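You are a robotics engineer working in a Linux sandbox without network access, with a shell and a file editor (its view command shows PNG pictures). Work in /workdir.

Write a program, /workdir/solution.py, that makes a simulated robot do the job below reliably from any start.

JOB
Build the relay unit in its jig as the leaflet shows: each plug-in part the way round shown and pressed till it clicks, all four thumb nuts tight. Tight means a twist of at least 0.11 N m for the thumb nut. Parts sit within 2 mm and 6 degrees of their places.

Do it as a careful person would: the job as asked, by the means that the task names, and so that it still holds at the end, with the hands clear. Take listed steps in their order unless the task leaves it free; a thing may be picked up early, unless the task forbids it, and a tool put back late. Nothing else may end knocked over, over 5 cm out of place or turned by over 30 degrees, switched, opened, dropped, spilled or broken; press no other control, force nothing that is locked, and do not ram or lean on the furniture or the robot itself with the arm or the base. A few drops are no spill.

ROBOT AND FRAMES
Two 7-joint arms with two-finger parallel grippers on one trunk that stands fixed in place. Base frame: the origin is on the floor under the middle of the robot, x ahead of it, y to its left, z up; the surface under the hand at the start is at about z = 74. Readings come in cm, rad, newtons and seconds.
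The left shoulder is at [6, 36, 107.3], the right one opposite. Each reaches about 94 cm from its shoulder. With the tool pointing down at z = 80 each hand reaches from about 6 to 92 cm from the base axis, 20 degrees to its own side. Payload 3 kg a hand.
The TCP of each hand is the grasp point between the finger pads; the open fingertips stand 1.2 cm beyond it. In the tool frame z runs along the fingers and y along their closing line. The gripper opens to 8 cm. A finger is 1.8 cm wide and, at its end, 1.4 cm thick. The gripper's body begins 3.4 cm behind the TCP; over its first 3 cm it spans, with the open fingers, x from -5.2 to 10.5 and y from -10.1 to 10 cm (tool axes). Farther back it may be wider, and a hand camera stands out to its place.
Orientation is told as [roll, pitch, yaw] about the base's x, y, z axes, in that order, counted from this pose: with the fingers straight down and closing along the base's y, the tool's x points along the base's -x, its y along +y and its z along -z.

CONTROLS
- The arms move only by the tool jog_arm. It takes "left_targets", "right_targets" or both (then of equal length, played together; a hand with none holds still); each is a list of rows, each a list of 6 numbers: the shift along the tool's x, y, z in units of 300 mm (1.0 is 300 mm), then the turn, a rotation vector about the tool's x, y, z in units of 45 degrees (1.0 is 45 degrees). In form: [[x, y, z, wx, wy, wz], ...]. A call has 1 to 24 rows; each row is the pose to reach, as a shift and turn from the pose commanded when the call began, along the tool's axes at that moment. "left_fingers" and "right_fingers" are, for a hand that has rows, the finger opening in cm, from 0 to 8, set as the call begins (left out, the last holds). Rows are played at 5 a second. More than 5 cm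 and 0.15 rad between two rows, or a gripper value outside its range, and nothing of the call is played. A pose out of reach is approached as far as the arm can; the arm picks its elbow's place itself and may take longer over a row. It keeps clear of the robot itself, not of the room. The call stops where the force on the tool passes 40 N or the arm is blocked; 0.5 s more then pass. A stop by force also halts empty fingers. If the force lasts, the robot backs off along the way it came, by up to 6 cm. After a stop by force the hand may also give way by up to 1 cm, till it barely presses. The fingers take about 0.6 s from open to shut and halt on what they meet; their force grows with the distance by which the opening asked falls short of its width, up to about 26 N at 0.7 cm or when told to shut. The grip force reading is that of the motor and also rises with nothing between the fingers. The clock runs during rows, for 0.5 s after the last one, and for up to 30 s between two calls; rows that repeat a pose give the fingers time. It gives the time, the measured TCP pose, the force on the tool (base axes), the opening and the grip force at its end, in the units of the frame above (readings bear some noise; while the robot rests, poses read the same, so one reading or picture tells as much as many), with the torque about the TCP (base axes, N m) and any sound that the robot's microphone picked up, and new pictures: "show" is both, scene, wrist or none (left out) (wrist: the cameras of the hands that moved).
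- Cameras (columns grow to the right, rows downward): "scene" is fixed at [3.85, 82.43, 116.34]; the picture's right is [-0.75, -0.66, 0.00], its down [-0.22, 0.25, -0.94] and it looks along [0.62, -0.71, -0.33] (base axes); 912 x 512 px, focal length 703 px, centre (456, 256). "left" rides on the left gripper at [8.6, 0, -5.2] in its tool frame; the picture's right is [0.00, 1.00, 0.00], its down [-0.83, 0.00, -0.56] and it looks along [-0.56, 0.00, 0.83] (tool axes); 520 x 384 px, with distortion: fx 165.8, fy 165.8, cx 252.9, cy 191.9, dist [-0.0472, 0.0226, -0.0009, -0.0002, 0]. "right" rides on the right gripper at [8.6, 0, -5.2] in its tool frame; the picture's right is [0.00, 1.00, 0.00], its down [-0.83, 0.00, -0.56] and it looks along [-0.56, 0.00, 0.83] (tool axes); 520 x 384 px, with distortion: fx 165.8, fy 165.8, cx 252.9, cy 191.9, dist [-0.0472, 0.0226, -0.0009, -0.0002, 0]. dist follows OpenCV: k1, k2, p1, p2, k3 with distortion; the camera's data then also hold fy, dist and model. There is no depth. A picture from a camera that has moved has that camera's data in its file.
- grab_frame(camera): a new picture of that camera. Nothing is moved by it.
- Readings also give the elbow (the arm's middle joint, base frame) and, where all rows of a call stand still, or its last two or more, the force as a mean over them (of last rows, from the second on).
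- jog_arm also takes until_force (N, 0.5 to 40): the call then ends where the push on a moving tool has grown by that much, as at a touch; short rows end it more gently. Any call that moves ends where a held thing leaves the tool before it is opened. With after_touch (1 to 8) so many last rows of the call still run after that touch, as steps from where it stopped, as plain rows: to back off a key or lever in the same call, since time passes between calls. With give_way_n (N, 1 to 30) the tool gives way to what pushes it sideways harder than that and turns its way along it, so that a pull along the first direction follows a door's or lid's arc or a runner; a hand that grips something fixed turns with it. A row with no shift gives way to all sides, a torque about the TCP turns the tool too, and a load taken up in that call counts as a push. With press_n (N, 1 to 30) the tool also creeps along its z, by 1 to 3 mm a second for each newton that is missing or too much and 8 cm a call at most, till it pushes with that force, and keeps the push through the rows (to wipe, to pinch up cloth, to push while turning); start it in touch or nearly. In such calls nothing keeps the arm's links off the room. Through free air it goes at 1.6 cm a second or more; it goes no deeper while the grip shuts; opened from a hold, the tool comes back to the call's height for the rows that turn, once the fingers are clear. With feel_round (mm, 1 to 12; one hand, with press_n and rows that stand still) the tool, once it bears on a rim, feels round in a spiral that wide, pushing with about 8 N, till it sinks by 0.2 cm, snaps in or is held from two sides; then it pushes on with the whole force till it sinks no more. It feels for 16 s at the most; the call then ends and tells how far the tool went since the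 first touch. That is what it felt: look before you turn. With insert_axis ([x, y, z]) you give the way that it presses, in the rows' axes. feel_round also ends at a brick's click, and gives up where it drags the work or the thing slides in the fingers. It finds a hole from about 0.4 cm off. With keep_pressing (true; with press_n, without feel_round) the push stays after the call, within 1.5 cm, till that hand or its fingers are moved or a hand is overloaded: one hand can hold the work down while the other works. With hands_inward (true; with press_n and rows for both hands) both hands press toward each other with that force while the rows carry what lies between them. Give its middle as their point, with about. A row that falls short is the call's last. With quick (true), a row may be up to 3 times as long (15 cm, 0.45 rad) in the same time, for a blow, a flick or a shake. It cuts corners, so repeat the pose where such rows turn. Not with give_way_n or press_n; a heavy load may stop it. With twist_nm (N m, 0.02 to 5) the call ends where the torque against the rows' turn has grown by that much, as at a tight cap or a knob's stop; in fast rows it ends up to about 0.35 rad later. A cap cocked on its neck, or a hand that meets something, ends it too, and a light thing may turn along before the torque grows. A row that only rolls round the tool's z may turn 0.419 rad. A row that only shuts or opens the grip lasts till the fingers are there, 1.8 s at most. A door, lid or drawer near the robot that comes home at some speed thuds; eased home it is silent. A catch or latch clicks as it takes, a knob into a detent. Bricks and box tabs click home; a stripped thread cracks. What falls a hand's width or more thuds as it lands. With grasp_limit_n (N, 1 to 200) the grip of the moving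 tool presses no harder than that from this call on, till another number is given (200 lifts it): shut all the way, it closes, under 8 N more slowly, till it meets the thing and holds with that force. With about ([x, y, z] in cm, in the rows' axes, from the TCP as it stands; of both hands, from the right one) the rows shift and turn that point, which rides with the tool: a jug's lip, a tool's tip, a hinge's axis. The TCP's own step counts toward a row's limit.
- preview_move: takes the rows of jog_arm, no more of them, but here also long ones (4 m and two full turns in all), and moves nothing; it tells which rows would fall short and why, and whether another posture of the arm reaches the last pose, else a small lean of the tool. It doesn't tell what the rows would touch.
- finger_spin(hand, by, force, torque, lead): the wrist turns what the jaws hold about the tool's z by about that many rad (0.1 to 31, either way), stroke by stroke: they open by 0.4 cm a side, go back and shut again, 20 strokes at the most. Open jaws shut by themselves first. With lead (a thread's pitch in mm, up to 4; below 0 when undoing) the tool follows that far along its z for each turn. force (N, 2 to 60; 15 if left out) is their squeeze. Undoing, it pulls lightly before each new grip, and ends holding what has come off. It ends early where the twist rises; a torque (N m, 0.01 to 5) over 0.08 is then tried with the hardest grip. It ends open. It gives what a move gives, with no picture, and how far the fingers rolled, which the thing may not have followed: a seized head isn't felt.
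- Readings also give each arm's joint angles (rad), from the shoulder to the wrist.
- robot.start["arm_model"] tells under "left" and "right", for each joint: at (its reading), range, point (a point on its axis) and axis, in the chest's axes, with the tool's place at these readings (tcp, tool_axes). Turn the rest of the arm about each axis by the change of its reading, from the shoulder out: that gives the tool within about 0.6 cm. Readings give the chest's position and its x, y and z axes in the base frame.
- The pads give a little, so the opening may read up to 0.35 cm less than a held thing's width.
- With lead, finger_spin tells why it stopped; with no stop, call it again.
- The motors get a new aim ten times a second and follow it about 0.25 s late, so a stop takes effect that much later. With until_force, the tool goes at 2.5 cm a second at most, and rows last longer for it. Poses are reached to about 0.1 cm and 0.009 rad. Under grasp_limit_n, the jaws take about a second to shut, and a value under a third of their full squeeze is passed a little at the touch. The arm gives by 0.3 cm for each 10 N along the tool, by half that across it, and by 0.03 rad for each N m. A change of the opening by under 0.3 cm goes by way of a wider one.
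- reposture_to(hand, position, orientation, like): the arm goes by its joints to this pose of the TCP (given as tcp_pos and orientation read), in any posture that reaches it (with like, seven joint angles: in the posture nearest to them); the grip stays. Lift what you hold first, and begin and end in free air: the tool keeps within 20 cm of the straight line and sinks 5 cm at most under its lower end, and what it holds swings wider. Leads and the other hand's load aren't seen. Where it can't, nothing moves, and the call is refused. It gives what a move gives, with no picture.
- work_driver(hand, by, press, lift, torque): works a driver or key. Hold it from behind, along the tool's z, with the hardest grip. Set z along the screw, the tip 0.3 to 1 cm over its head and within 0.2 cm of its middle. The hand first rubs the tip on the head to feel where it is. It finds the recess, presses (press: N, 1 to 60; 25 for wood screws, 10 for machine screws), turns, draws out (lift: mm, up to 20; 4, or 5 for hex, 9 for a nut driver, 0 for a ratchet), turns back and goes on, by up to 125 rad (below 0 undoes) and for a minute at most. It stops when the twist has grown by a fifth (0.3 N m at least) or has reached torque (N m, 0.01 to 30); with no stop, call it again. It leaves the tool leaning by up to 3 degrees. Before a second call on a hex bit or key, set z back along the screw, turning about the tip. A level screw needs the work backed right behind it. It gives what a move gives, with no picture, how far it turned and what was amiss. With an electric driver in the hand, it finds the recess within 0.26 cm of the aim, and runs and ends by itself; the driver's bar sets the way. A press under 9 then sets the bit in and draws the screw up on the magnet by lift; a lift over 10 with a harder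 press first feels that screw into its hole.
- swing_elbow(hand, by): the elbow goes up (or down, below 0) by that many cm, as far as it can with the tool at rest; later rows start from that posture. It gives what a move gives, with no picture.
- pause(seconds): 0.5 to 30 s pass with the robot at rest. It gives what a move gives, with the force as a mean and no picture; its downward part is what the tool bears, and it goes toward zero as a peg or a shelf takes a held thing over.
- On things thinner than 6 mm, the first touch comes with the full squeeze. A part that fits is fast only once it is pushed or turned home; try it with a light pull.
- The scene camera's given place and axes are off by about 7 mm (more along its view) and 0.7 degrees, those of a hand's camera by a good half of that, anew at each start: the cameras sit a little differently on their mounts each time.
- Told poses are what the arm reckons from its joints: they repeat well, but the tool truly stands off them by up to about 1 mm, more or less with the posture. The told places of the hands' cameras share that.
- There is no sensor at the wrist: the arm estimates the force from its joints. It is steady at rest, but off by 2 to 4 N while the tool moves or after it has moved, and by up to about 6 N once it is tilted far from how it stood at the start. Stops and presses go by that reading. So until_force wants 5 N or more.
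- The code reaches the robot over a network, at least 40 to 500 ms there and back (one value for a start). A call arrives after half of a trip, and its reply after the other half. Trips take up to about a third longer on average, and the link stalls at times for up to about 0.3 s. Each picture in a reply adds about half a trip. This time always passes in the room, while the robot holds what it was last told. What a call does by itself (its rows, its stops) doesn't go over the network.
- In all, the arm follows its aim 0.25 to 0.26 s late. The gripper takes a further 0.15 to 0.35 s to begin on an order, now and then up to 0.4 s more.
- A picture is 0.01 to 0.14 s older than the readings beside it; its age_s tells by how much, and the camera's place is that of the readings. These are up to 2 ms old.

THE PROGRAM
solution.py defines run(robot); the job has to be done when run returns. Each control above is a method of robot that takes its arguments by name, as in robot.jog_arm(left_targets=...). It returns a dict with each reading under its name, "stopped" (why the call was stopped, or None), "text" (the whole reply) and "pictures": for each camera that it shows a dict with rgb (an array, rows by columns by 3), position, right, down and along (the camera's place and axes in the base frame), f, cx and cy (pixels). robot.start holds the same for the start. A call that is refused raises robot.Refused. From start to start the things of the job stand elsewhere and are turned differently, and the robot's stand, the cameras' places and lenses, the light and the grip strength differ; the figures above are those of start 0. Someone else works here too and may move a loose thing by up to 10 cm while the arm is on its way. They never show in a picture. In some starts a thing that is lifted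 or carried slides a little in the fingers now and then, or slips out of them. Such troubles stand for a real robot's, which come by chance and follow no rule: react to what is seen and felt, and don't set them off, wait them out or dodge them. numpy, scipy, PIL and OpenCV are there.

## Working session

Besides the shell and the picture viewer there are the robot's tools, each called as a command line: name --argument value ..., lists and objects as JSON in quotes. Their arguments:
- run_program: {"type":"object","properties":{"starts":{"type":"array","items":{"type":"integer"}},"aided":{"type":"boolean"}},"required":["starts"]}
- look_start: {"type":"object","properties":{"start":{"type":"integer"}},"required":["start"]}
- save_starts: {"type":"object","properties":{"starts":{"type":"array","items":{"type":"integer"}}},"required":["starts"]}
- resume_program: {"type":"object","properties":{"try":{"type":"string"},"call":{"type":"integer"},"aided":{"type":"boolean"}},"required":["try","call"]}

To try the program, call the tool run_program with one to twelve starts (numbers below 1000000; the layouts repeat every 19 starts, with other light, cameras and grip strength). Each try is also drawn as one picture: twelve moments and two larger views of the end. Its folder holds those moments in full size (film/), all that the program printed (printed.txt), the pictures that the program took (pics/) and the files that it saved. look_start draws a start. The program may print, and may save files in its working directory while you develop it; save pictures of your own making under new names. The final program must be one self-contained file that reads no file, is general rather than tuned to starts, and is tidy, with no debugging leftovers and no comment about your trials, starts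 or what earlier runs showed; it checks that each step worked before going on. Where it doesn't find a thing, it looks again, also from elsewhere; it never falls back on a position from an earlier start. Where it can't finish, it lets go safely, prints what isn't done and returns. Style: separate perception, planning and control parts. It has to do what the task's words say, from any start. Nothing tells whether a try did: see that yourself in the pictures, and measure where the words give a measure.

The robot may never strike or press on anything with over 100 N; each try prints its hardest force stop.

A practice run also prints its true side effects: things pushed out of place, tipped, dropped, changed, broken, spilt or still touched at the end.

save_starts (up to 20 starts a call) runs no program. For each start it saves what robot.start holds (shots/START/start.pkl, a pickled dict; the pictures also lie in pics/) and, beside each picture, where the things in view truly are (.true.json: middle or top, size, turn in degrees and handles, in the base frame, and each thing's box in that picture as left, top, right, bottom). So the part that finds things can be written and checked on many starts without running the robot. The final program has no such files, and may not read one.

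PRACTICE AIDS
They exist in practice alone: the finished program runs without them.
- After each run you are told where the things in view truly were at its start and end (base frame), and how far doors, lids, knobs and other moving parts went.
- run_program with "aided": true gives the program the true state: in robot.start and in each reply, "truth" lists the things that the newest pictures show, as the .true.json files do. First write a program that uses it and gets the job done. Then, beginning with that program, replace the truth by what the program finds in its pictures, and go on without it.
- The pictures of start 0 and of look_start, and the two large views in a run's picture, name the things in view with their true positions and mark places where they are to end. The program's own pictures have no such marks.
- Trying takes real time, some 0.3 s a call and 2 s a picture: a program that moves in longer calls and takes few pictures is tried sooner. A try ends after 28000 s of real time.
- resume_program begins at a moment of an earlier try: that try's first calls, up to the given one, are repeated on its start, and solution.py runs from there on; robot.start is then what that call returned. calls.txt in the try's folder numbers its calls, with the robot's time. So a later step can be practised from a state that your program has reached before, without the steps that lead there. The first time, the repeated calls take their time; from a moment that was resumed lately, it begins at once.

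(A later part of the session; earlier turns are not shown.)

```bash
cd /workdir && cat src/h_control.py src/j_job.py
```

```text
# =============================================================================================
# Control
# =============================================================================================

ROW_UNITS = np.array([30, 30, 30, np.pi / 4, np.pi / 4, np.pi / 4])
MOST_ROWS = 24
USUAL_JOINTS = [-0.5, -0.3, 0.0, 2.5, 0.0, 0.9, -0.5]
NUT_TORQUE, THREAD_LEAD = 0.16, 0.8


class Setback(Exception):
    """A step did not go as planned; it may be tried again after a fresh look."""


class DeadEnd(Setback):
    """A setback that another try is unlikely to mend."""


class Link:
    """The calls to the robot, its newest readings, and the sounds that it has heard."""

    def __init__(self, robot):
        self.robot, self.readings, self.sounds = robot, dict(robot.start), []

    def call(self, control, **arguments):
        try:
            reply = getattr(self.robot, control)(**arguments)
        except self.robot.Refused as refusal:
            raise Setback(f'{control} was refused: {refusal}') from refusal
        self.readings.update(reply)
        self.sounds += [line for line in reply['text'].splitlines() if line.startswith('heard')]
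        return reply


class Arm:
    """Moves one hand to poses in the base frame. Its bias makes it agree with the other arm."""

    def __init__(self, link, side):
        self.link, self.side = link, side
        self.reach, self.bias = Reach(side, link.readings), np.zeros(3)
        self.aim = self.tool

    def reading(self, name):
        return np.array(self.link.readings[f'{self.side}_{name}'])

    @property
    def tool(self):
        rotation = Rotation.from_euler('xyz', self.reading('orientation')).as_matrix()
        return pose(rotation, self.reading('tcp_pos') + self.bias) @ DOWN

    @property
    def opening(self):
        return float(self.reading('gripper_width'))

    def add_bias(self, offset):
        self.bias, self.aim = self.bias + offset, shift(*offset) @ self.aim

    def play(self, poses, opening=None, **options):
        """One call through the poses; keeps track of the pose that the robot is commanded to."""
        rows = [(step_between(self.aim, each) / ROW_UNITS).tolist() for each in poses]
        if opening is not None:
            options[f'{self.side}_fingers'] = float(np.clip(opening, 0, 8))
        reply = self.link.call('jog_arm', **{f'{self.side}_targets': rows}, **options)
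        miss = step_between(poses[-1], self.tool)
        if reply['stopped'] or 'press_n' in options or length(miss[:3]) > 0.5 or length(miss[3:]) > 0.03:
            self.aim = self.tool
        else:
            drift = min(1.0, 0.25 + separation(self.aim, poses[-1])[0] / 25)
            self.aim = poses[-1] @ from_step(miss * np.repeat([drift, 0.3], 3))
        return reply

    def follow(self, poses, opening=None, settle=1):
        """Moves through the poses, and raises if the hand doesn't get there."""
        poses = [*poses, *[poses[-1]] * settle]
        for first in range(0, len(poses), MOST_ROWS):
            batch = poses[first:first + MOST_ROWS]
            reply = self.play(batch, opening)
            distance, angle = separation(self.tool, batch[-1])
            if reply['stopped'] or distance > 0.9 or angle > 3:
                raise Setback(f'the {self.side} hand fell short: {reply["stopped"] or "out of reach"}')

    def line(self, goal, stride):
        step = step_between(self.aim, goal)
        count = int(np.ceil(max(length(step[:3]) / stride, length(step[3:]) / 0.1, 1)))
        return [self.aim @ from_step(step * (k + 1) / count) for k in range(count)]

    def move(self, goal, stride=1.5, opening=None, settle=1):
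        self.follow(self.line(goal, stride), opening, settle)

    def travel(self, corners, stride, opening=None):
        """Follows a route, setting off and arriving gently."""
        steps = [corners[0], *along_path(corners, stride, 0.13)]
        if len(steps) > 2:
            steps = [steps[0], 0.6 * steps[0] + 0.4 * steps[1], *steps[1:-1],
                     0.4 * steps[-2] + 0.6 * steps[-1], steps[-1]]
        self.follow([from_coordinates(values) for values in steps[1:] or steps], opening, settle=2)

    def can_travel(self, corners):
        """Asks the robot whether the arm, from its present posture, can follow a route."""
        steps, rows = along_path(corners, 2, 0.08) or corners, [np.zeros(6)]
        for index in np.unique(np.linspace(0, len(steps) - 1, MOST_ROWS).round().astype(int)):
            step = step_between(self.aim, from_coordinates(steps[index]))
            long_way = np.r_[step[:3], step[3:] - 2 * np.pi * unit(step[3:])]
            rows.append(min((step, long_way), key=lambda row: length(row - rows[-1])))
        reply = self.link.call('preview_move', **{f'{self.side}_targets': (rows[1:] / ROW_UNITS).tolist()})
        return 'fall short' not in reply['text']

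    def is_contorted(self):
        return abs(self.reading('joint angles')[[2, 4]]).max() > 0.7

    def raise_elbow(self):
        self.link.call('swing_elbow', hand=self.side, by=20)
        self.aim = self.tool

    def unwind_to(self, tool):
        """Goes to a pose by the joints, into the usual posture with the elbow up."""
        orientation = Rotation.from_matrix((tool @ DOWN)[:3, :3]).as_euler('xyz')
        self.link.call('reposture_to', hand=self.side, position=(tool[:3, 3] - self.bias).tolist(),
                       orientation=orientation.tolist(), like=USUAL_JOINTS)
        self.aim = self.tool

    def swing_to(self, goal):
        """Goes straight to a pose through air that is known to be free."""
        self.travel([self.reach.coordinates(tool) for tool in (self.aim, goal)], 4.5)

    def set_fingers(self, opening, **options):
        self.play([self.aim], opening, **options)

    def feel(self, goal, force, stride=0.3):
        """Moves towards a pose till something pushes back; tells whether something did."""
        poses = self.line(goal, stride)
        return any(self.play(poses[first:first + MOST_ROWS], until_force=force)['stopped']
                   for first in range(0, len(poses), MOST_ROWS))

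    def feel_round(self, force):
        """Presses down and feels round for the hole under what the hand holds."""
        self.play([self.aim] * 3, press_n=force, feel_round=4, insert_axis=(-self.aim[2, :3]).tolist())

    def spin(self, angle):
        """Turns a nut on by up to so many rad; tells whether it got tight."""
        reply = self.link.call('finger_spin', hand=self.side, by=angle, force=15, torque=NUT_TORQUE, lead=THREAD_LEAD)
        self.aim = self.tool
        return 'torque' in (reply['stopped'] or '')


class Camera:
    """Takes pictures with one hand's camera."""

    def __init__(self, arm):
        self.arm, self.mount, self.offsets, self.gains = arm, np.eye(4), [], np.ones(3, np.float32)

    def look(self, scene=None):
        arm = self.arm
        picture = arm.link.call('grab_frame', camera=arm.side)['pictures'][arm.side]
        self.offsets.append(picture['position'] + arm.bias - (arm.tool @ HAND_CAMERA)[:3, 3])
        view = View(picture, arm.side, arm.opening, np.mean(self.offsets, 0) - arm.bias, self.mount)
        if scene:
            view.gains = self.gains = mat_gains(view, scene.bench, scene.things(), self.gains)
        return view


# =============================================================================================
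# The job
# =============================================================================================

TABLE_HEIGHT = 74.0
OVERVIEWS = [shift(56, 10, 106) @ turn(Y, 15) @ DOWN, shift(60, -4, 104) @ turn(Y, 22) @ DOWN,
             shift(58, 22, 110) @ turn(Z, -30) @ turn(Y, 10) @ DOWN]
# For the right hand, and mirrored for the left: point on the bench, distance, yaw and pitch of the tool.
JIG_SHOTS = [(0, 0, 22, 0, -5), (0, 4, 22, 130, 20), (0, 3, 22, -50, 25)]
BENCH_SHOTS = [(8, -22, 26, 40, 30), (32, -18, 26, 100, 20), (30, 20, 26, 0, 15), (42, 2, 26, 20, 25)]
CLOSER_SHOTS = [(x, y, 19, yaw, 25) for x, ys, yaw in (
    (4, (-28, -14, 0, 12), 70), (18, (26, 12, -4, -20, -32), -20), (32, (-28, -12, 4, 20), 60), (46, (24, 6, -12, -28), 0))
    for y in ys]


class Job:
    """Finds the things, and fits one kind of part after another."""

    def __init__(self, robot):
        link = Link(robot)
        self.cameras = {side: Camera(Arm(link, side)) for side in ('left', 'right')}
        self.scene, self.hands = None, {}

    def hand(self, side):
        """The hand of one side, with the other one out of its way."""
        for other in self.hands.values():
            if other.arm.side != side:
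                other.park()
        return self.hands[side]

    def find_workplace(self):
        """Finds the jig and the leaflet from high above. Gives the picture that shows them."""
        camera, other = self.cameras['left'], self.cameras['right'].arm
        other.swing_to(rest_pose(other))
        for tool in OVERVIEWS:
            camera.arm.swing_to(tool)
            view = camera.look()
            fit = find_jig([view], TABLE_HEIGHT)
            if fit.support > LIKELY:
                self.scene = Scene(fit.pose)
                view.gains = mat_gains(view, self.scene.bench, self.scene.things(), view.gains)
                self.scene.leaflet = find_leaflet([view], self.scene.bench, [])
                self.hands = {side: Hand(each, self.scene) for side, each in self.cameras.items()}
                return view
        raise Setback('the jig is nowhere to be seen')

    def shoot(self, side, shots):
        hand = self.hand(side)
        mirror = -hand.arm.reach.sign
        views = [hand.look_at(carry(self.scene.bench, (mirror * x, y, 1)), distance, mirror * yaw, pitch)
                 for x, y, distance, yaw, pitch in shots]
        return [view for view in views if view]

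    def survey(self):
        """Looks over the whole bench, sets both cameras true on the jig, and finds the parts."""
        overview = self.find_workplace()
        views = [overview, *(view for side in self.hands for view in self.shoot(side, JIG_SHOTS + BENCH_SHOTS))]
        jigs = {}
        for side, camera in self.cameras.items():
            camera.mount, jigs[side] = calibrate([view for view in views if view.side == side], self.scene.jig)
        self.scene.anchor(np.mean(list(jigs.values()), 0))
        for side, camera in self.cameras.items():
            camera.arm.add_bias(self.scene.jig[:3, 3] - jigs[side][:3, 3])
        for view in views:
            view.move_by(self.cameras[view.side].arm.bias)
        self.scene.leaflet = find_leaflet([overview], self.scene.bench, [])
        self.scene.discover(views)

    def search(self, kind):
        """Looks for parts where they were lost and then, for those needed now, on the unit and all over the bench."""
        scene = self.scene
        places, scene.lost = [*scene.lost, (kind, carry(scene.jig, 2 * Z))], []
        for distance, (wanted, point) in itertools.product((20, 15, 28), places):
            if scene.missing(wanted):
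                scene.discover(self.hand('left' if point[1] > 0 else 'right').look_round(point, distance), point)
        for shots, side in itertools.product((JIG_SHOTS + BENCH_SHOTS, CLOSER_SHOTS), self.hands):
            if scene.missing(kind):
                scene.discover(self.shoot(side, shots))

    def advance(self, kind):
        """Makes one move towards fitting a part of this kind."""
        scene = self.scene
        self.search(kind)
        transfer = plan_transfer(scene, [hand.arm.reach for hand in self.hands.values()], scene.loose(kind))
        if transfer is None:
            for part in scene.loose(kind):
                scene.lose(part)
            scene.mishaps.clear()
            raise DeadEnd(f'no {kind.name} is found where it can be taken')
        handling = Handling(self.hand(transfer.side), transfer)
        try:
            handling.run()
        except Setback:
            handling.recover()
            raise

    def fit_all(self, kind):
        dead_ends = 0
        for _ in range(12 + 6 * len(kind.seats)):
            if self.scene.open_seats(kind) and dead_ends < 3:
                try:
                    self.advance(kind)
                except Setback as setback:
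                    print(f'Setback: {setback}.')
                    dead_ends += isinstance(setback, DeadEnd)
        if self.scene.open_seats(kind):
            raise Setback(f'a {kind.name} could not be fitted')

    def left_to_do(self):
        counts = {kind.name: len(self.scene.open_seats(kind) if self.scene else kind.seats) for kind in BUILD_ORDER}
        return ', '.join(f'{count} x {name}' for name, count in counts.items() if count)

    def stand_clear(self):
        for hand in self.hands.values():
            with contextlib.suppress(Setback):
                hand.park()


def run(robot):
    job = Job(robot)
    try:
        job.survey()
        for kind in BUILD_ORDER:
            job.fit_all(kind)
        print('The relay unit is built.')
    except Setback as setback:
        print(f'Stopped: {setback}. Not fitted: {job.left_to_do()}.')
    job.stand_clear()
```

```bash
cd /workdir && cat src/i_skills.py; cat dev/hook.py dev/mk.py dev/brief.py
```

```text
CLUTTER_HEIGHT = 5.3


def rest_pose(arm):
    return shift(38, 58 * arm.reach.sign, 102) @ DOWN


class Hand:
    """An arm and its camera at work in the scene, keeping clear of what is in it."""

    def __init__(self, camera, scene):
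        self.arm, self.camera, self.scene = camera.arm, camera, scene
        self.part, self.held = None, None

    def clearance(self, *more):
        return Clearance(self.arm.reach, [*self.scene.things(self.part), *more])

    def try_to_go(self, goal, opening=None, low=False, then=()):
        """Takes a free way to a pose from which the arm can go on to the poses in then, if there is one.

        Unless low, the way also passes over any loose part whose place is not known.
        """
        arm, clearance, widest = self.arm, self.clearance(), max(opening or 0, self.arm.opening)
        if widest > arm.opening + 0.1 and clearance.of_fingers(arm.aim, widest) < 0.5:
            arm.move(shift(z=4) @ arm.aim)
        load = self.part and Bulk([(self.part.kind.shape, self.held)])
        points = np.vstack([bulk.points for bulk in (HAND_BULK, finger_bulk(round(widest, 1)), load) if bulk])
        droop = -min((points @ tool[2, :3]).min() for tool in (arm.aim, goal))
        height = 0 if low else self.scene.bench[2, 3] + CLUTTER_HEIGHT + droop
        for route in itertools.islice(clearance.routes(arm.aim, goal, opening or widest, load, height), 4):
            if arm.can_travel([*route, *map(arm.reach.coordinates, then)]):
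                arm.travel(route, 4.5 if load is None else 1.8 if self.part.kind.is_plate else 3.0, opening)
                return True
        return False

    def go(self, goal, opening=None, low=False, then=()):
        """Goes to a pose; where the arm's posture is in the way, it mends that first."""
        if self.try_to_go(goal, opening, low, then):
            return
        if self.part:
            self.arm.raise_elbow()
        else:
            self.park()
        if not self.try_to_go(goal, opening, False, then):
            raise Setback(f'the {self.arm.side} hand finds no free way')

    def park(self):
        arm, rest = self.arm, rest_pose(self.arm)
        if separation(arm.aim, rest)[0] > 2 and not self.try_to_go(rest):
            with contextlib.suppress(Setback):
                arm.move(shift(z=rest[2, 3] - arm.aim[2, 3]) @ arm.aim, 3)
            arm.unwind_to(rest)
        if arm.is_contorted():
            with contextlib.suppress(Setback):
                arm.unwind_to(rest)

    def look(self):
        return self.camera.look(self.scene)

    def look_at(self, point, distance, yaw, pitch):
        """A picture of a point from about the wished direction, or None if the camera can't get there."""
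        clutter = BENCH_TOP, self.scene.bench @ shift(z=CLUTTER_HEIGHT - 1)
        viewpoints = itertools.islice(self.clearance(clutter).viewpoints(point, distance, yaw, pitch), 5)
        return self.look() if any(self.try_to_go(tool, 8.0) for tool in viewpoints) else None

    def look_round(self, point, distance):
        """Pictures of a point from three sides."""
        views = [self.look_at(point, distance, -self.arm.reach.sign * yaw, pitch)
                 for yaw, pitch in ((-30, 10), (30, 32), (110, 10))]
        return [view for view in views if view]

    def aim_for(self, tool, view):
        """The command that brings the tool to a pose, allowing for how far it stood off at the picture."""
        return tool @ inverse(view.tool) @ self.arm.aim

    def holds(self):
        return self.arm.opening > 0.3

    def check_hold(self):
        if not self.holds():
            raise Setback(f'the {self.part.kind.name} slipped out of the fingers')

    def look_at_load(self):
        """Takes a picture and finds in it how the part sits in the fingers."""
        self.check_hold()
        view = self.look()
        fit = fit_in_hand(view, self.part.kind, self.held, self.scene.things(self.part))
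        self.held = fit.pose if fit.support > 0.4 else self.held
        self.part.pose = view.tool @ self.held
        return view

    def let_go(self, depth=1.5):
        """Opens just enough to free the part, and draws back from it."""
        arm = self.arm
        if self.part:
            self.part.pose, self.part = arm.tool @ self.held, None
        arm.set_fingers(arm.opening + RELEASE_SLACK + 0.05)
        arm.move(arm.aim @ shift(z=-depth - 2), 1.0, settle=2)

    def put_down_here(self):
        """Lowers the held part onto whatever is under it, and lets go."""
        self.arm.feel(shift(z=self.scene.bench[2, 3] - self.arm.aim[2, 3]) @ self.arm.aim, 5)
        self.let_go()


class Handling:
    """Carries out one transfer, and checks each of its steps."""

    def __init__(self, hand, transfer):
        self.hand, self.arm, self.scene, self.transfer = hand, hand.arm, hand.scene, transfer
        self.part, self.kind, self.grip = transfer.part, transfer.part.kind, transfer.grip
        self.origin, self.working_at = self.part.pose, None

    def planner(self):
        return TransferPlanner(self.arm.reach, self.scene, self.part)

    def run(self):
        self.working_at = self.origin @ self.grip.tool
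        self.reach_round(self.close_look())
        stud = self.kind is THUMB_NUT and self.scene.seat_under(self.part)
        if stud:
            self.tighten()
            self.check_seated(nearest_twin(self.kind, self.scene.jig @ shift(*stud), self.part.pose), stud)
            return
        self.grasp()
        if self.transfer.seat is None:
            self.set_down(self.transfer.goal)
        else:
            self.check_seated(self.fit(), self.transfer.seat)

    def hover(self, side_looks):
        """Comes to just over the part, with pictures from some places beside that and, last, from there."""
        hand, tool = self.hand, self.part.pose @ self.grip.tool
        opening, clearance = self.planner().opening_for(self.grip), hand.clearance()
        above, views = tool @ shift(z=-self.grip.depth - 2), []
        for offset in ((-7, 0, 0), (-3, 6, 0), (-3, -6, 0), (0, 6, -4), (0, -6, -4), (-5, 0, -5)):
            beside = shift(z=3) @ above @ shift(*offset)
            if (len(views) < side_looks and clearance.of_all(beside, opening) > 1.0
                    and hand.try_to_go(beside, opening, bool(views))):
                views.append(hand.look())
        hand.go(above, opening, bool(views), then=[tool])
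        return [*views, hand.look()]

    def close_look(self):
        """Hovers over the part and makes sure of its pose. Gives the picture taken from there."""
        part, grip = self.part, self.grip
        for side_looks in (1, 3) if lean(part.pose) < 4 else (3,):
            part.pose = self.origin
            views = self.hover(side_looks)
            quality = self.scene.confirm(views, part)
            if not 0.3 < quality < CERTAIN:
                break
        if quality < LIKELY:
            self.scene.lose(part)
            raise Setback(f'the {self.kind.name} is no longer where it was')
        distance, angle = separation(self.origin @ grip.tool, part.pose @ grip.tool)
        if distance > 1.0 or angle > 12 or not np.isfinite(self.planner().pick_cost(grip, slack=0.08)):
            raise Setback(f'the {self.kind.name} lies otherwise than it seemed')
        self.origin = part.pose
        return views[-1]

    def reach_round(self, view):
        """Brings the open fingers down round the part."""
        arm, grip = self.arm, self.grip
        target = self.hand.aim_for(self.part.pose @ grip.tool, view)
        arm.move(target @ shift(z=-grip.depth - 0.6), opening=self.planner().opening_for(grip))
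        if arm.feel(target, 8) and separation(arm.tool, target)[0] > 0.25:
            arm.move(target @ shift(z=-grip.depth - 2))
            self.scene.doubt(self.part.middle)
            raise Setback(f'the fingers met something beside the {self.kind.name}')

    def grasp(self):
        hand, arm, grip = self.hand, self.arm, self.grip
        arm.set_fingers(0)
        if not hand.holds() or grip.is_square and abs(arm.opening + 0.08 - grip.width) > 0.35:
            arm.set_fingers(max(arm.opening, grip.width))
            hand.let_go(grip.depth)
            self.scene.lose(self.part)
            raise Setback(f'the fingers did not close squarely on the {self.kind.name}')
        miss = step_between(arm.tool, self.part.pose @ grip.tool)
        hand.part, hand.held = self.part, from_step(miss * [1, 0, 1, 0, 1, 0]) @ inverse(grip.tool)
        hand.held[1, 3] -= carry(hand.held, self.kind.handle.centre)[1]
        self.lift()
        hand.check_hold()

    def lift(self):
        """Lifts the part straight up, and right off the studs if it is among them."""
        jig, bulk = self.scene.jig, Bulk([(self.kind.shape, self.hand.held)])
        rise = jig[2, 3] + STUD_HEIGHT + 0.7 - carry(self.arm.tool, bulk.points)[:, 2].min()
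        is_over_jig = (abs(carry(inverse(jig), self.arm.tool[:3, 3])[:2]) < JIG.high[:2]).all()
        self.arm.move(shift(z=max(rise, 2) if is_over_jig else 3.5) @ self.arm.aim, 0.9)

    def set_down(self, goal):
        """Lowers the held part onto the bench and lets go of it."""
        hand, arm = self.hand, self.arm
        tool, ground = goal @ inverse(hand.held), Bulk([(self.kind.shape, goal)]).low[2]
        self.working_at = tool
        hand.go(shift(z=2.5) @ tool, then=[tool])
        view = hand.look_at_load() if self.grip.is_square else hand.look()
        too_low = ground - Bulk([(self.kind.shape, tool @ hand.held)]).low[2]
        target = hand.aim_for(tool, view)
        arm.move(shift(z=max(too_low, 0) + (0.6 if self.grip.is_square else 1.2)) @ target, 1.0)
        arm.feel(shift(z=-0.1) @ target, 5, 0.12)
        hand.let_go(self.grip.depth)

    def line_up(self):
        """Brings the part to just above its socket or stud. Gives the seat's pose and the command for it."""
        hand, part = self.hand, self.part
        for height in (0.5, 0.25):
            view = hand.look_at_load()
            goal = nearest_twin(self.kind, self.scene.seat_pose([view], part, self.transfer.seat), part.pose)
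            tool = goal @ inverse(hand.held)
            if not np.isfinite(self.planner().put_cost(tool, self.arm.opening, slack=0.2)):
                raise Setback(f'the {self.kind.name} has slid too far in the fingers')
            target = hand.aim_for(tool, view)
            above = shift(z=self.arm.aim[2, 3] - target[2, 3]) @ target
            if separation(above, self.arm.aim)[0] > 0.3:
                self.arm.move(above, 1.0)
            self.arm.move(shift(z=self.kind.entry + height) @ target, 1.0, settle=2)
        return goal, target

    def height_over(self, goal):
        return (self.arm.tool @ self.hand.held)[2, 3] - goal[2, 3]

    def press_home(self, goal, target):
        """Pushes the part down into its seat; tells whether it got there."""
        arm, sounds = self.arm, self.arm.link.sounds
        sounds.clear()

        def is_home():
            return any('snap' in sound or 'click' in sound for sound in sounds) if self.kind.clicks \
                else self.height_over(goal) < 0.2

        arm.feel(shift(z=max(self.kind.entry - 1.2, -0.5)) @ target, 6, 0.15)
        if self.kind.entry - 1.0 > self.height_over(goal) > 0.2:
            arm.feel(shift(z=-0.3) @ target, 7)
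        if not is_home():
            self.hand.check_hold()
            arm.feel_round(18 if self.kind.clicks else 5)
        return is_home()

    def start_nut(self, goal, target):
        """Sets the nut on the tip of its stud; tells whether it sank onto it."""
        self.arm.feel(target, 5, 0.12)
        self.hand.check_hold()
        if self.height_over(goal) > self.kind.entry - 0.1:
            self.arm.feel_round(4)
        if self.height_over(goal) < 0.15:
            raise Setback('the thumb nut does not meet the thread')
        return self.height_over(goal) < self.kind.entry - 0.1

    def tighten(self):
        self.hand.part = None
        try:
            is_tight = any(self.arm.spin(18) for _ in range(4))
        finally:
            self.hand.let_go(self.grip.depth)
        if not is_tight:
            raise DeadEnd('the thumb nut did not get tight')

    def fit(self):
        """Puts the held part into its seat and lets go of it. Gives the seat's pose."""
        hand, kind = self.hand, self.kind
        height = kind.entry + (2.8 if kind.clicks else 2)
        tool = self.working_at = self.transfer.goal @ inverse(hand.held)
        hand.go(shift(z=height) @ tool, then=[tool])
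        for _ in range(3):
            goal, target = self.line_up()
            if kind is THUMB_NUT and self.start_nut(goal, target):
                self.tighten()
                return goal
            if kind is not THUMB_NUT and self.press_home(goal, target):
                hand.let_go(self.grip.depth)
                return goal
            self.arm.move(shift(z=target[2, 3] + height - self.arm.aim[2, 3]) @ self.arm.aim, 0.7, settle=2)
        raise Setback(f'the {kind.name} does not go into its seat')

    def check_seated(self, goal, seat):
        """Counts the part as fitted if it clicked home, or if the pictures show it in its seat."""
        self.part.pose = goal
        if not (self.kind.clicks or self.scene.shows_seated([self.hand.look()], self.part)
                or self.scene.shows_seated(self.hand.look_round(self.part.middle, 16), self.part)):
            self.scene.lose(self.part)
            raise Setback(f'the {self.kind.name} does not show in its seat')
        self.scene.mark_fitted(self.part, seat)

    def resting_places(self):
        """Poses on the bench in which the held part can be left, the most useful first."""
        planner, grip = self.planner(), Grip(inverse(self.hand.held), self.arm.opening, self.grip.depth, 0)
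        spots = planner.free_spots(self.kind.shape.radius + 3)
        for rest in (*[self.transfer.goal] * 3, self.origin, self.origin, DOWN @ self.hand.held):
            _, goal, _ = planner.set_down(spots, grip, pose(rest[:3, :3]))
            if goal is not None:
                yield goal
        yield self.origin

    def take_stock(self):
        """Notes a mishap, and the loss of the part if it has left the fingers. Tells whether it is still held."""
        hand = self.hand
        self.scene.mishaps.append((self.arm.side, self.working_at))
        if hand.part:
            self.arm.set_fingers(0)
            self.part.pose = self.arm.tool @ hand.held
            if not hand.holds():
                hand.part = None
                self.scene.lose(self.part, self.origin)
        return hand.part is not None

    def recover(self):
        """Frees the hand after a setback, by standing a part that it still holds on the bench."""
        if not self.take_stock():
            return
        with contextlib.suppress(Setback):
            self.lift()
        for goal in self.resting_places():
            with contextlib.suppress(Setback):
                self.set_down(goal)
                return
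            if not self.take_stock():
                return
        self.hand.put_down_here()


# ---- development hooks
import pickle, time, os, traceback, base64
LOG=open('log.txt','w'); T00=time.time(); STATE=dict(n=0,views=0,t=0)
def log(*a): LOG.write(' '.join(map(str,a))+'\n'); LOG.flush()
_print=print
def print(*a):
    log('!!',*a)
    if not str(a[0]).startswith('Setback'): _print(*a)
np.set_printoptions(precision=2,suppress=True,linewidth=200)
def deg(s): return np.r_[s[:3],np.degrees(s[3:])].round(2)
def wrap(owner,name,after=None,before=None):
    f=owner[name] if isinstance(owner,dict) else getattr(owner,name)
    def g(*a,**k):
        pre=before(*a,**k) if before else None
        r=f(*a,**k)
        if after: after(r,pre,*a,**k)
        return r
    g.__name__=name
    owner.__setitem__(name,g) if isinstance(owner,dict) else setattr(owner,name,g)
class Cap(BaseException): pass
def _call(r,pre,link,control,**k):
    STATE['n']+=1
    if time.time()-T00>float(CONFIG.get('cap',2400)): raise Cap()
    if r.get('truth'): STATE['truth']=r['truth']
    if control=='preview_move' and 'short' in r['text']: log('   #%d preview'%STATE['n'],r['text'][r['text'].find('('):][:110],link.readings[('left' if 'left_targets' in k else 'right')+'_joint angles'])
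    if control in('grab_frame','preview_move'): return
    s=k.get('hand') or ('left' if 'left_targets' in k else 'right'); STATE['t']=r.get('time_s')
    log('   #%d t%.0f %s %s'%(STATE['n'],r.get('time_s',0),control[:6],s[0]),len(k.get(s+'_targets',())),{a:(round(b,2) if isinstance(b,float) else b) for a,b in k.items() if 'targets' not in a and a not in('hand','insert_axis')} or '',r.get(s+'_tcp_pos'),'F',r.get(s+'_force'),'Mz',r.get(s+'_moment',[0]*3)[2],'w',r.get(s+'_gripper_width'),r.get(s+'_finger_force'),r['stopped'] or '',r.get('heard',''),r.get('fingers rolled',''),*[l for l in r['text'].splitlines() if 'felt' in l or 'reach' in l or 'touch' in l])
wrap(Link,'call',_call)
os.makedirs('v',exist_ok=True)
def scene_state(sc): return sc and (sc.jig,sc.leaflet,[(p.kind.name,p.pose,p.seat) for p in sc.parts],[(k.name,p) for k,p in sc.lost])
def _look(v,pre,cam,scene=None):
    v.id=STATE['views']; STATE['views']+=1
    pickle.dump((dict(v.__dict__),scene_state(scene),STATE.get('truth')),open('v/%03d.pkl'%v.id,'wb'))
wrap(Camera,'look',_look)
def _adv(job,kind):
    pickle.dump((scene_state(job.scene),{s:(c.mount,c.offsets,c.gains,c.arm.bias,c.arm.aim) for s,c in job.cameras.items()}),open('v/state%d.pkl'%STATE['n'],'wb'))
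    log('== %s after call %d, t %.0f real %.0f'%(kind.name,STATE['n'],STATE['t'],time.time()-T00))
wrap(Job,'advance',None,_adv)
def _plan(t,t0,sc,R,parts):
    log('  PLAN',*(('NONE',[(p.middle,round(lean(p.pose))) for p in parts]) if t is None else (t.side,t.part.kind.name,t.part.middle,'lean %.0f'%lean(t.part.pose),'->',t.seat[:2] if t.seat else ('STAGE',t.goal[:2,3],round(lean(t.goal))),'cost %.1f depth %.2f w %.2f'%(t.cost,t.grip.depth,t.grip.width),'tilts',[round(180-lean(q@t.grip.tool)) for q in (t.part.pose,t.goal)])),'%.0fs'%(time.time()-t0))
wrap(globals(),'plan_transfer',_plan,lambda *a:time.time())
def _rec(s,pre,views,kind,spot,anchor,others,hints=()):
    if len(hints): log('  confirm v',[v.id for v in views],'q%.2f s%.2f'%(s.quality,s.support),deg(step_between(hints[0],s.pose)),carry(s.pose,kind.shape.middle),'lean %.0f'%lean(s.pose),'mark %.2f'%mark_contrast(views,kind,s.pose,others))
wrap(globals(),'recognise',_rec)
wrap(globals(),'fit_in_hand',lambda f,pre,v,kind,held,*a:log('  inhand v%d s%.2f'%(v.id,f.support),deg(step_between(shift(),f.pose@inverse(held))),'origin moved',(f.pose-held)[:3,3]))
wrap(Scene,'seat_pose',lambda P,pre,sc,views,part,seat:log('  seat',deg(step_between(sc.jig@shift(*seat),P))))
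wrap(Scene,'discover',lambda r,pre,sc,views,around=None:log('  discover',[v.id for v in views],[(p.kind.name,p.middle.round(1).tolist(),round(lean(p.pose))) for p in sc.parts[pre:]],'missing',[k.name for k in BUILD_ORDER if sc.missing(k)]),lambda sc,*a:len(sc.parts))
def _seated(r,pre,sc,views,part):
    f=fit_pose(views,*part.placed,(5,3,2,1.5),stiffness_of(.15,2),sc.things(part)); log('  SEATED',r,[v.id for v in views],'s%.2f'%f.support,deg(step_between(part.pose,f.pose)))
wrap(Scene,'shows_seated',_seated)
wrap(Handling,'start_nut',lambda r,pre,h,goal,target:log('  nut on',r,'at',deg(step_between(goal,h.arm.tool@h.hand.held))))
wrap(Handling,'press_home',lambda r,pre,h,goal,target:log('  home',r,'at',deg(step_between(goal,h.arm.tool@h.hand.held))))
wrap(globals(),'calibrate',lambda r,pre,*a:log('  cal',deg(step_between(shift(),r[0])),deg(step_between(shift(),r[1]))))
if CONFIG.get('drop'):
    RNG=np.random.default_rng(int(time.time()*1e6)%2**31); _go=Hand.try_to_go; _follow=Arm.follow
    def try_to_go(hand,*a,**k):
        p=hand.part; STATE['drop']=p and not p.kind.is_plate and getattr(p.kind,'drops',0)<(1+(len(p.kind.seats)>2)) and RNG.random()<float(CONFIG['drop'])/len(p.kind.seats)**.5 and p
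        try: return _go(hand,*a,**k)
        finally: STATE['drop']=None
    def follow(arm,poses,opening=None,settle=1):
        p=STATE.pop('drop',None)
        if not p or len(poses)<6: return _follow(arm,poses,opening,settle)
        k=RNG.integers(1,len(poses)-2); p.kind.drops=getattr(p.kind,'drops',0)+1
        _follow(arm,poses[:k],None,0); log('  DROP',p.kind.name,'at',carry(poses[k+1],np.zeros(3)))
        arm.play(poses[k:k+6],arm.opening+.8); arm.set_fingers(0)
        t=arm.link.call('grab_frame',camera='scene').get('truth') or []
        log('  TRUTH',[(q['centre'],q['tilt']) for q in t if p.kind.name in q['name']])
        raise Setback('test drop')
    Hand.try_to_go=try_to_go; Arm.follow=follow
if CONFIG.get('nospin'):
    def _spin(arm,angle):
        arm.link.call('finger_spin',hand=arm.side,by=4,force=15,torque=NUT_TORQUE,lead=THREAD_LEAD); arm.aim=arm.tool; return True
    Arm.spin=_spin; _cs=Handling.check_seated
    Handling.check_seated=lambda h,goal,seat:h.scene.mark_fitted(h.part,seat) if h.kind is THUMB_NUT else _cs(h,goal,seat)
_run=run
def run(robot):
    try:
        if CONFIG.get('until'): 
            f=Job.fit_all; names=[k.name for k in BUILD_ORDER]
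            Job.fit_all=lambda job,kind:f(job,kind) if names.index(kind.name)<=names.index(CONFIG['until']) else None
        if CONFIG.get('state'):
            def survey(job):
                (j,l,P,L),cams=pickle.loads(base64.b64decode(CONFIG['state'])); K={k.name:k for k in BUILD_ORDER}
                sc=job.scene=Scene(j); sc.leaflet=l; sc.parts=[Part(K[n],p,s) for n,p,s in P]; sc.lost=[(K[q[0]],q[1] if len(q)==2 else q[1][:3,3]) for q in L]; STATE['n']=CONFIG['call']
                for s,c in job.cameras.items(): c.mount,c.offsets,c.gains,c.arm.bias,c.arm.aim=cams[s]
                job.hands={s:Hand(c,sc) for s,c in job.cameras.items()}
            Job.survey=survey
        _run(robot)
    except Cap: print('dev: time cap')
    except Exception:
        log(traceback.format_exc()); raise
    log('END real %.0f'%(time.time()-T00))
"""usage: mk.py [until=KIND] [state=runs/X:call] [extra=file]"""
import sys,glob,base64
c=dict(a.split('=') for a in sys.argv[1:])
if 'state' in c:
    r,n=c['state'].split(':'); c['call']=int(n); c['state']=base64.b64encode(open('/workdir/runs/%s/v/state%s.pkl'%(r,n),'rb').read()).decode()
s=''.join(open(f).read() for f in sorted(glob.glob('/workdir/src/*.py')))+'\nCONFIG=%r\n'%c+open('/workdir/dev/hook.py').read()+(open(c['extra']).read() if 'extra' in c else '')
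compile(s,'solution.py','exec'); open('/workdir/solution.py','w').write(s)
"""brief.py RUN [from [to]] : one short line per move"""
import sys,re
run=sys.argv[1]; a=int(sys.argv[2]) if len(sys.argv)>2 else 0; b=int(sys.argv[3]) if len(sys.argv)>3 else 10**9
n=0; cur=''; out=[]
def P(s): return '('+','.join('%.1f'%float(x) for x in s.replace(',',' ').split())+')'
for l in open('/workdir/runs/%s/log.txt'%run):
    m=re.match(r'   #(\d+)',l)
    if m: n=int(m[1])
    if l.startswith('=='): out.append((n,cur)); cur='#%s'%re.search(r'call (\d+)',l)[1]
    m=re.match(r'  PLAN (\w)\w+ ([a-z ]+) \[([^\]]*)\] lean (\d+) -> (.*) cost (\S+) depth (\S+) w (\S+) tilts \[(\d+), (\d+)\] (\d+)s',l)
    if m: cur+=' %s:%s%sL%s>%s d%.1f w%.1f %s/%s%s'%(m[1],m[2].split()[-1][:5],P(m[3]),m[4],('L'+re.search(r'(\d+)\)$',m[5])[1]) if 'STAGE' in m[5] else 'seat',float(m[7]),float(m[8]),m[9],m[10],' %ss'%m[11] if int(m[11])>15 else '')
    if 'PLAN NONE' in l: cur+=' NONE '+l.split()[-1]
    m=re.match(r'  confirm v \[(\d+).*? q(\S+) .*lean (\d+)',l)
    if m: cur+=' v%sq%sL%s'%(m[1],m[2][1:],m[3])
    m=re.match(r'  discover \[(\d*).*?\] \[(.*)\] missing',l)
    if m and n>60: cur+=' D%s'%(m[1] if m[2] else '-')
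    if 'DROP' in l: cur+=' DROP'
    if 'TRUTH' in l and l.count('(')==1: cur+=l[7:].strip().replace(' ','')
    if 'False' in l: cur+=' '+l.split()[0]+'F'
    if l.startswith('!!'): cur+=' !'+' '.join(re.sub(r';.*','',l).split()[-4:])
out.append((n,cur))
for n,c in out:
    if a<=n<=b and c and (' D' in c or '!' in c or '>L' in c or 'F' in c): print(c)
```

```bash
cd /workdir && cat src/*.py > solution.py && python3 -c "import ast;ast.parse(open('solution.py').read())" && wc -l solution.py && df -h /workdir | tail -1 && du -sh runs && git -C /workdir status 2>&1 | head -2; mkdir -p backup && cp -r src backup/src_1650
```

```text
2069 solution.py
/dev/vda        252G  4.9G   77G   7% /
3.4G	runs
bash: line 128: git: command not found
```

run_program --starts '[6,7,10,12,16,18]'

```text
start 6: the program ran to its end; ended at 1505 s after 547 calls; force stops 0; side effects: none; picture: runs/017_start6/film.png
truly, at the start (base frame, cm): main board middle [79.7, 28.2, 76.4], turned 168.0 degrees; long spacer middle [54.8, -25.6, 76.5], turned -161.0 degrees; long spacer middle [73.8, -41.6, 76.0], turned 128.0 degrees; long spacer middle [73.0, 1.1, 76.0], turned 48.0 degrees; long spacer middle [50.6, -23.2, 76.5], turned -127.0 degrees; guard cover middle [67.1, -26.8, 76.0], turned -96.0 degrees; plug-in relay middle [45.5, 7.7, 75.5], turned -114.0 degrees; plug-in relay middle [72.8, 7.7, 75.5], turned -152.0 degrees; plug-in relay middle [55.9, 36.7, 74.6], turned 71.0 degrees; plug-in relay middle [64.8, 41.0, 75.5], turned 172.0 degrees; red fuse middle [40.5, 31.7, 75.3], turned 103.0 degrees; yellow fuse middle [30.5, 11.7, 75.3], turned 29.0 degrees; logic card middle [55.8, 22.6, 76.2], turned -90.0 degrees; power converter middle [33.3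, 5.0, 75.3], turned 15.0 degrees; terminal plug middle [59.9, 19.6, 75.7], turned 14.0 degrees; terminal plug middle [39.3, -11.9, 75.2], turned -30.0 degrees
truly, at the end (base frame, cm): main board middle [60.3, -1.0, 77.5], turned -90.0 degrees; long spacer middle [64.9, -8.0, 78.2], turned -81.0 degrees; long spacer middle [55.6, -8.8, 78.2], turned 6.0 degrees; long spacer middle [55.7, 6.8, 78.2], turned -124.0 degrees; guard cover middle [60.3, -1.0, 81.2], turned -90.0 degrees; plug-in relay middle [63.4, -5.5, 78.0], turned -90.0 degrees; plug-in relay middle [63.4, -2.5, 78.0], turned -90.0 degrees; plug-in relay middle [63.4, 0.5, 78.0], turned -90.0 degrees; red fuse middle [59.5, 2.7, 77.8], turned 90.0 degrees; yellow fuse middle [59.5, 5.4, 77.8], turned -90.0 degrees; logic card middle [59.5, -4.6, 78.2], turned -90.0 degrees; power converter middle [59.5, -7.5, 77.8], turned -90.0 degrees; terminal plug middle [55.9, -4.2, 77.7], turned -90.0 degrees; terminal plug middle [55.9, 2.2, 77.7], turned -90.0 degrees; thumb nut middle [64.9, 6.1, 81.1], turned 167.0 degrees; thumb nut middle [64.9, -8.1, 81.1], turned 50.0 degrees
The relay unit is built.

start 7: the program ran to its end; ended at 1877 s after 636 calls; force stops 0; side effects: none; picture: runs/017_start7/film.png
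truly, at the start (base frame, cm): main board middle [84.3, 18.1, 76.2], turned 158.0 degrees; long spacer middle [74.3, 1.8, 76.0], turned 64.0 degrees; long spacer middle [43.0, -8.5, 76.0], turned 167.0 degrees; long spacer middle [64.7, -17.9, 76.0], turned -172.0 degrees; long spacer middle [54.3, -19.0, 76.0], turned -97.0 degrees; guard cover middle [67.5, -30.8, 76.0], turned -96.0 degrees; plug-in relay middle [43.4, 17.8, 75.5], turned -158.0 degrees; plug-in relay middle [61.4, 33.4, 75.5], turned -179.0 degrees; plug-in relay middle [71.8, -3.9, 75.5], turned -43.0 degrees; plug-in relay middle [51.9, 30.7, 75.5], turned -94.0 degrees; red fuse middle [69.8, 10.6, 75.3], turned 49.0 degrees; yellow fuse middle [72.4, -9.4, 75.3], turned -136.0 degrees; logic card middle [55.8, 17.6, 76.2], turned -90.0 degrees; power converter middle [31.4, 22.1, 75.3], turned -125.0 degrees; terminal plug middle [48.3, -9.9, 75.2], turned -140.0 degrees; terminal plug middle [46.4, 7.2, 75.2], turned 95.0 degrees
truly, at the end (base frame, cm): main board middle [60.4, -6.1, 77.5], turned -90.0 degrees; long spacer middle [55.7, -13.8, 78.2], turned 57.0 degrees; long spacer middle [55.7, 1.8, 78.2], turned 145.0 degrees; long spacer middle [64.9, 1.1, 78.2], turned 126.0 degrees; long spacer middle [65.0, -13.1, 78.2], turned -45.0 degrees; guard cover middle [60.4, -6.0, 81.2], turned -90.0 degrees; plug-in relay middle [63.5, -10.6, 78.0], turned -89.0 degrees; plug-in relay middle [63.5, -4.6, 78.0], turned -89.0 degrees; plug-in relay middle [63.5, -7.6, 78.0], turned -90.0 degrees; plug-in relay middle [63.4, -1.6, 78.0], turned -89.0 degrees; red fuse middle [59.5, -2.4, 77.8], turned 90.0 degrees; yellow fuse middle [59.5, 0.3, 77.8], turned -90.0 degrees; logic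 card middle [59.6, -9.7, 78.2], turned -90.0 degrees; power converter middle [59.6, -12.6, 77.8], turned -90.0 degrees; terminal plug middle [55.9, -2.9, 77.7], turned -90.0 degrees; terminal plug middle [56.0, -9.3, 77.7], turned -90.0 degrees
Setback: the main board is no longer where it was.
Setback: the right hand fell short: stopped in row 5 (right hand): the held thing left the tool; the commanded pose is now the measured one.
Setback: the thumb nut lies otherwise than it seemed.
The relay unit is built.

start 10: the program ran to its end; ended at 1488 s after 524 calls; force stops 0; side effects: none; picture: runs/017_start10/film.png
truly, at the start (base frame, cm): main board middle [74.6, 27.0, 76.4], turned -170.0 degrees; long spacer middle [64.6, -28.2, 76.0], turned 137.0 degrees; long spacer middle [55.3, -34.5, 76.0], turned -51.0 degrees; long spacer middle [71.0, -2.6, 76.0], turned 20.0 degrees; long spacer middle [75.3, -19.6, 76.0], turned 88.0 degrees; guard cover middle [65.3, -15.7, 76.0], turned 92.0 degrees; plug-in relay middle [47.0, 13.6, 75.5], turned -76.0 degrees; plug-in relay middle [61.5, 45.0, 75.5], turned -180.0 degrees; plug-in relay middle [72.4, 6.4, 75.5], turned 110.0 degrees; plug-in relay middle [34.7, 21.5, 75.5], turned 13.0 degrees; red fuse middle [58.3, 25.1, 75.8], turned 85.0 degrees; yellow fuse middle [51.4, 12.1, 75.3], turned -139.0 degrees; logic card middle [55.8, 27.6, 76.2], turned -90.0 degrees; power converter middle [50.5, 3.0, 75.3], turned -131.0 degrees; terminal plug middle [70.6, 14.8, 75.2], turned 176.0 degrees; terminal plug middle [39.1, 40.7, 75.2], turned -95.0 degrees
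truly, at the end (base frame, cm): main board middle [60.4, 3.9, 77.5], turned -90.0 degrees; long spacer middle [55.7, 11.8, 78.2], turned 5.0 degrees; long spacer middle [55.8, -3.8, 78.2], turned -151.0 degrees; long spacer middle [64.9, 11.0, 78.2], turned -117.0 degrees; long spacer middle [65.0, -3.1, 78.2], turned -152.0 degrees; guard cover middle [60.4, 4.0, 81.2], turned -90.0 degrees; plug-in relay middle [63.5, 8.4, 78.0], turned -90.0 degrees; plug-in relay middle [63.5, 5.4, 78.0], turned -90.0 degrees; plug-in relay middle [63.5, -0.6, 78.0], turned -89.0 degrees; plug-in relay middle [63.5, 2.4, 78.0], turned -90.0 degrees; red fuse middle [59.6, 7.6, 77.8], turned 90.0 degrees; yellow fuse middle [59.6, 10.3, 77.8], turned -90.0 degrees; logic card middle [59.6, 0.3, 78.2], turned -90.0 degrees; power converter middle [59.6, -2.6, 77.9], turned -90.0 degrees; terminal plug middle [56.0, 7.1, 77.7], turned -90.0 degrees; terminal plug middle [56.0, 0.7, 77.7], turned -90.0 degrees
Setback: the right hand fell short: stopped in row 12 (right hand): the held thing left the tool; the commanded pose is now the measured one.
The relay unit is built.

start 12: the program ran to its end; ended at 1521 s after 561 calls; force stops 0; side effects: none; picture: runs/017_start12/film.png
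truly, at the start (base frame, cm): main board middle [85.5, 17.2, 76.1], turned 15.0 degrees; long spacer middle [61.8, -35.3, 76.0], turned -67.0 degrees; long spacer middle [44.7, -5.3, 76.0], turned -125.0 degrees; long spacer middle [71.7, -31.1, 76.0], turned -114.0 degrees; long spacer middle [47.7, -1.0, 76.0], turned 105.0 degrees; guard cover middle [36.4, -29.1, 75.0], turned -88.0 degrees; plug-in relay middle [52.8, 8.2, 75.5], turned 56.0 degrees; plug-in relay middle [40.3, 1.2, 75.5], turned 162.0 degrees; plug-in relay middle [77.1, 33.5, 75.5], turned -84.0 degrees; plug-in relay middle [72.6, 8.4, 75.5], turned -22.0 degrees; red fuse middle [42.8, 12.2, 75.3], turned 165.0 degrees; yellow fuse middle [51.3, -11.3, 75.3], turned -41.0 degrees; logic card middle [55.8, 17.6, 76.2], turned -90.0 degrees; power converter middle [47.3, 5.1, 75.3], turned -139.0 degrees; terminal plug middle [34.9, -1.5, 75.2], turned 76.0 degrees; terminal plug middle [60.6, 8.5, 74.7], turned -23.0 degrees
truly, at the end (base frame, cm): main board middle [60.3, -6.0, 77.5], turned -90.0 degrees; long spacer middle [64.9, -13.1, 78.2], turned -109.0 degrees; long spacer middle [55.8, 1.8, 78.2], turned -145.0 degrees; long spacer middle [65.0, 1.1, 78.2], turned -42.0 degrees; long spacer middle [55.7, -13.8, 78.2], turned 83.0 degrees; guard cover middle [60.4, -6.0, 81.2], turned -90.0 degrees; plug-in relay middle [63.4, -10.5, 78.0], turned -90.0 degrees; plug-in relay middle [63.4, -7.5, 78.0], turned -90.0 degrees; plug-in relay middle [63.4, -4.5, 78.0], turned -90.0 degrees; plug-in relay middle [63.5, -1.5, 78.0], turned -90.0 degrees; red fuse middle [59.6, -2.3, 77.8], turned 90.0 degrees; yellow fuse middle [59.6, 0.4, 77.8], turned -90.0 degrees; logic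 card middle [59.5, -9.6, 78.2], turned -90.0 degrees; power converter middle [59.6, -12.5, 77.9], turned -90.0 degrees; terminal plug middle [56.0, -2.8, 77.7], turned -90.0 degrees; terminal plug middle [55.9, -9.2, 77.7], turned -90.0 degrees
Setback: the main board is no longer where it was.
The relay unit is built.

start 16: the program ran to its end; ended at 2605 s after 1237 calls; force stops 0; side effects: none; picture: runs/017_start16/film.png
truly, at the start (base frame, cm): main board middle [79.4, 17.3, 76.5], turned -67.0 degrees; long spacer middle [64.6, -56.6, 76.0], turned 38.0 degrees; long spacer middle [44.9, -14.3, 76.0], turned -118.0 degrees; long spacer middle [60.2, -49.0, 76.0], turned 175.0 degrees; long spacer middle [50.1, -24.4, 76.0], turned 91.0 degrees; guard cover middle [68.6, -44.1, 75.9], turned 90.0 degrees; plug-in relay middle [47.7, 14.9, 76.0], turned 48.0 degrees; plug-in relay middle [72.9, -1.1, 75.5], turned -30.0 degrees; plug-in relay middle [48.0, 8.0, 76.0], turned -41.0 degrees; plug-in relay middle [38.4, -16.7, 75.5], turned -68.0 degrees; red fuse middle [60.3, 2.4, 75.6], turned -3.0 degrees; yellow fuse middle [66.3, 32.9, 75.3], turned -81.0 degrees; logic card middle [55.8, 12.6, 76.2], turned -90.0 degrees; power converter middle [46.1, -2.6, 75.3], turned -126.0 degrees; terminal plug middle [39.3, -7.0, 75.2], turned 16.0 degrees; terminal plug middle [33.0, 16.6, 75.2], turned 129.0 degrees
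truly, at the end (base frame, cm): main board middle [60.4, -11.1, 77.5], turned -90.0 degrees; long spacer middle [64.9, -18.1, 78.2], turned 179.0 degrees; long spacer middle [55.8, -18.8, 78.2], turned -124.0 degrees; long spacer middle [65.0, -3.9, 78.2], turned 110.0 degrees; long spacer middle [55.8, -3.2, 78.2], turned 106.0 degrees; guard cover middle [60.4, -11.0, 81.2], turned -90.0 degrees; plug-in relay middle [63.5, -12.6, 78.0], turned -89.0 degrees; plug-in relay middle [63.5, -15.6, 78.0], turned -90.0 degrees; plug-in relay middle [63.5, -9.6, 78.0], turned -90.0 degrees; plug-in relay middle [63.5, -6.6, 78.0], turned -90.0 degrees; red fuse middle [59.6, -7.4, 77.8], turned -90.0 degrees; yellow fuse middle [59.6, -4.7, 77.8], turned -90.0 degrees; logic card middle [59.6, -14.7, 78.2], turned -90.0 degrees; power converter middle [59.6, -17.6, 77.8], turned -90.0 degrees; terminal plug middle [56.0, -7.9, 77.7], turned -90.0 degrees; terminal plug middle [56.0, -14.3, 77.7], turned -90.0 degrees
Setback: the thumb nut slipped out of the fingers.
Stopped: a thumb nut could not be fitted. Not fitted: 1 x thumb nut.

start 18: the program ran to its end; ended at 1536 s after 586 calls; force stops 0; side effects: none; picture: runs/017_start18/film.png
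truly, at the start (base frame, cm): main board middle [67.4, 35.5, 75.8], turned -173.0 degrees; long spacer middle [76.8, -20.0, 76.0], turned 54.0 degrees; long spacer middle [80.5, -27.1, 76.0], turned 85.0 degrees; long spacer middle [50.4, -45.0, 76.0], turned -84.0 degrees; long spacer middle [47.1, -22.5, 76.0], turned 14.0 degrees; guard cover middle [71.3, -32.2, 76.0], turned -84.0 degrees; plug-in relay middle [41.8, 6.9, 75.5], turned 21.0 degrees; plug-in relay middle [46.6, 23.0, 75.5], turned 66.0 degrees; plug-in relay middle [77.2, 9.0, 75.5], turned 28.0 degrees; plug-in relay middle [52.2, -11.6, 75.5], turned 143.0 degrees; red fuse middle [56.4, 19.0, 75.8], turned 155.0 degrees; yellow fuse middle [51.7, 1.6, 75.3], turned -125.0 degrees; logic card middle [60.8, 17.6, 76.2], turned -90.0 degrees; power converter middle [49.4, -3.9, 75.3], turned -21.0 degrees; terminal plug middle [72.2, 18.7, 74.7], turned 116.0 degrees; terminal plug middle [52.6, 32.8, 74.7], turned -167.0 degrees
truly, at the end (base frame, cm): main board middle [65.3, -6.0, 77.5], turned -90.0 degrees; long spacer middle [69.9, 1.2, 78.2], turned 100.0 degrees; long spacer middle [60.7, -13.7, 78.2], turned -123.0 degrees; long spacer middle [69.8, -13.0, 78.2], turned 53.0 degrees; long spacer middle [60.7, 1.9, 78.2], turned -96.0 degrees; guard cover middle [65.3, -6.0, 81.2], turned -90.0 degrees; plug-in relay middle [68.4, -4.5, 78.0], turned -90.0 degrees; plug-in relay middle [68.4, -10.5, 78.0], turned -90.0 degrees; plug-in relay middle [68.4, -7.5, 78.0], turned -90.0 degrees; plug-in relay middle [68.4, -1.5, 78.0], turned -91.0 degrees; red fuse middle [64.5, -2.3, 77.8], turned -90.0 degrees; yellow fuse middle [64.6, 0.4, 77.8], turned -90.0 degrees; logic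 card middle [64.5, -9.6, 78.2], turned -90.0 degrees; power converter middle [64.5, -12.5, 77.8], turned -91.0 degrees; terminal plug middle [60.9, -9.2, 77.7], turned -90.0 degrees; terminal plug middle [60.9, -2.8, 77.7], turned -90.0 degrees
Setback: the terminal plug lies otherwise than it seemed.
Setback: the terminal plug lies otherwise than it seemed.
Setback: the left hand fell short: out of reach.
The relay unit is built.
```

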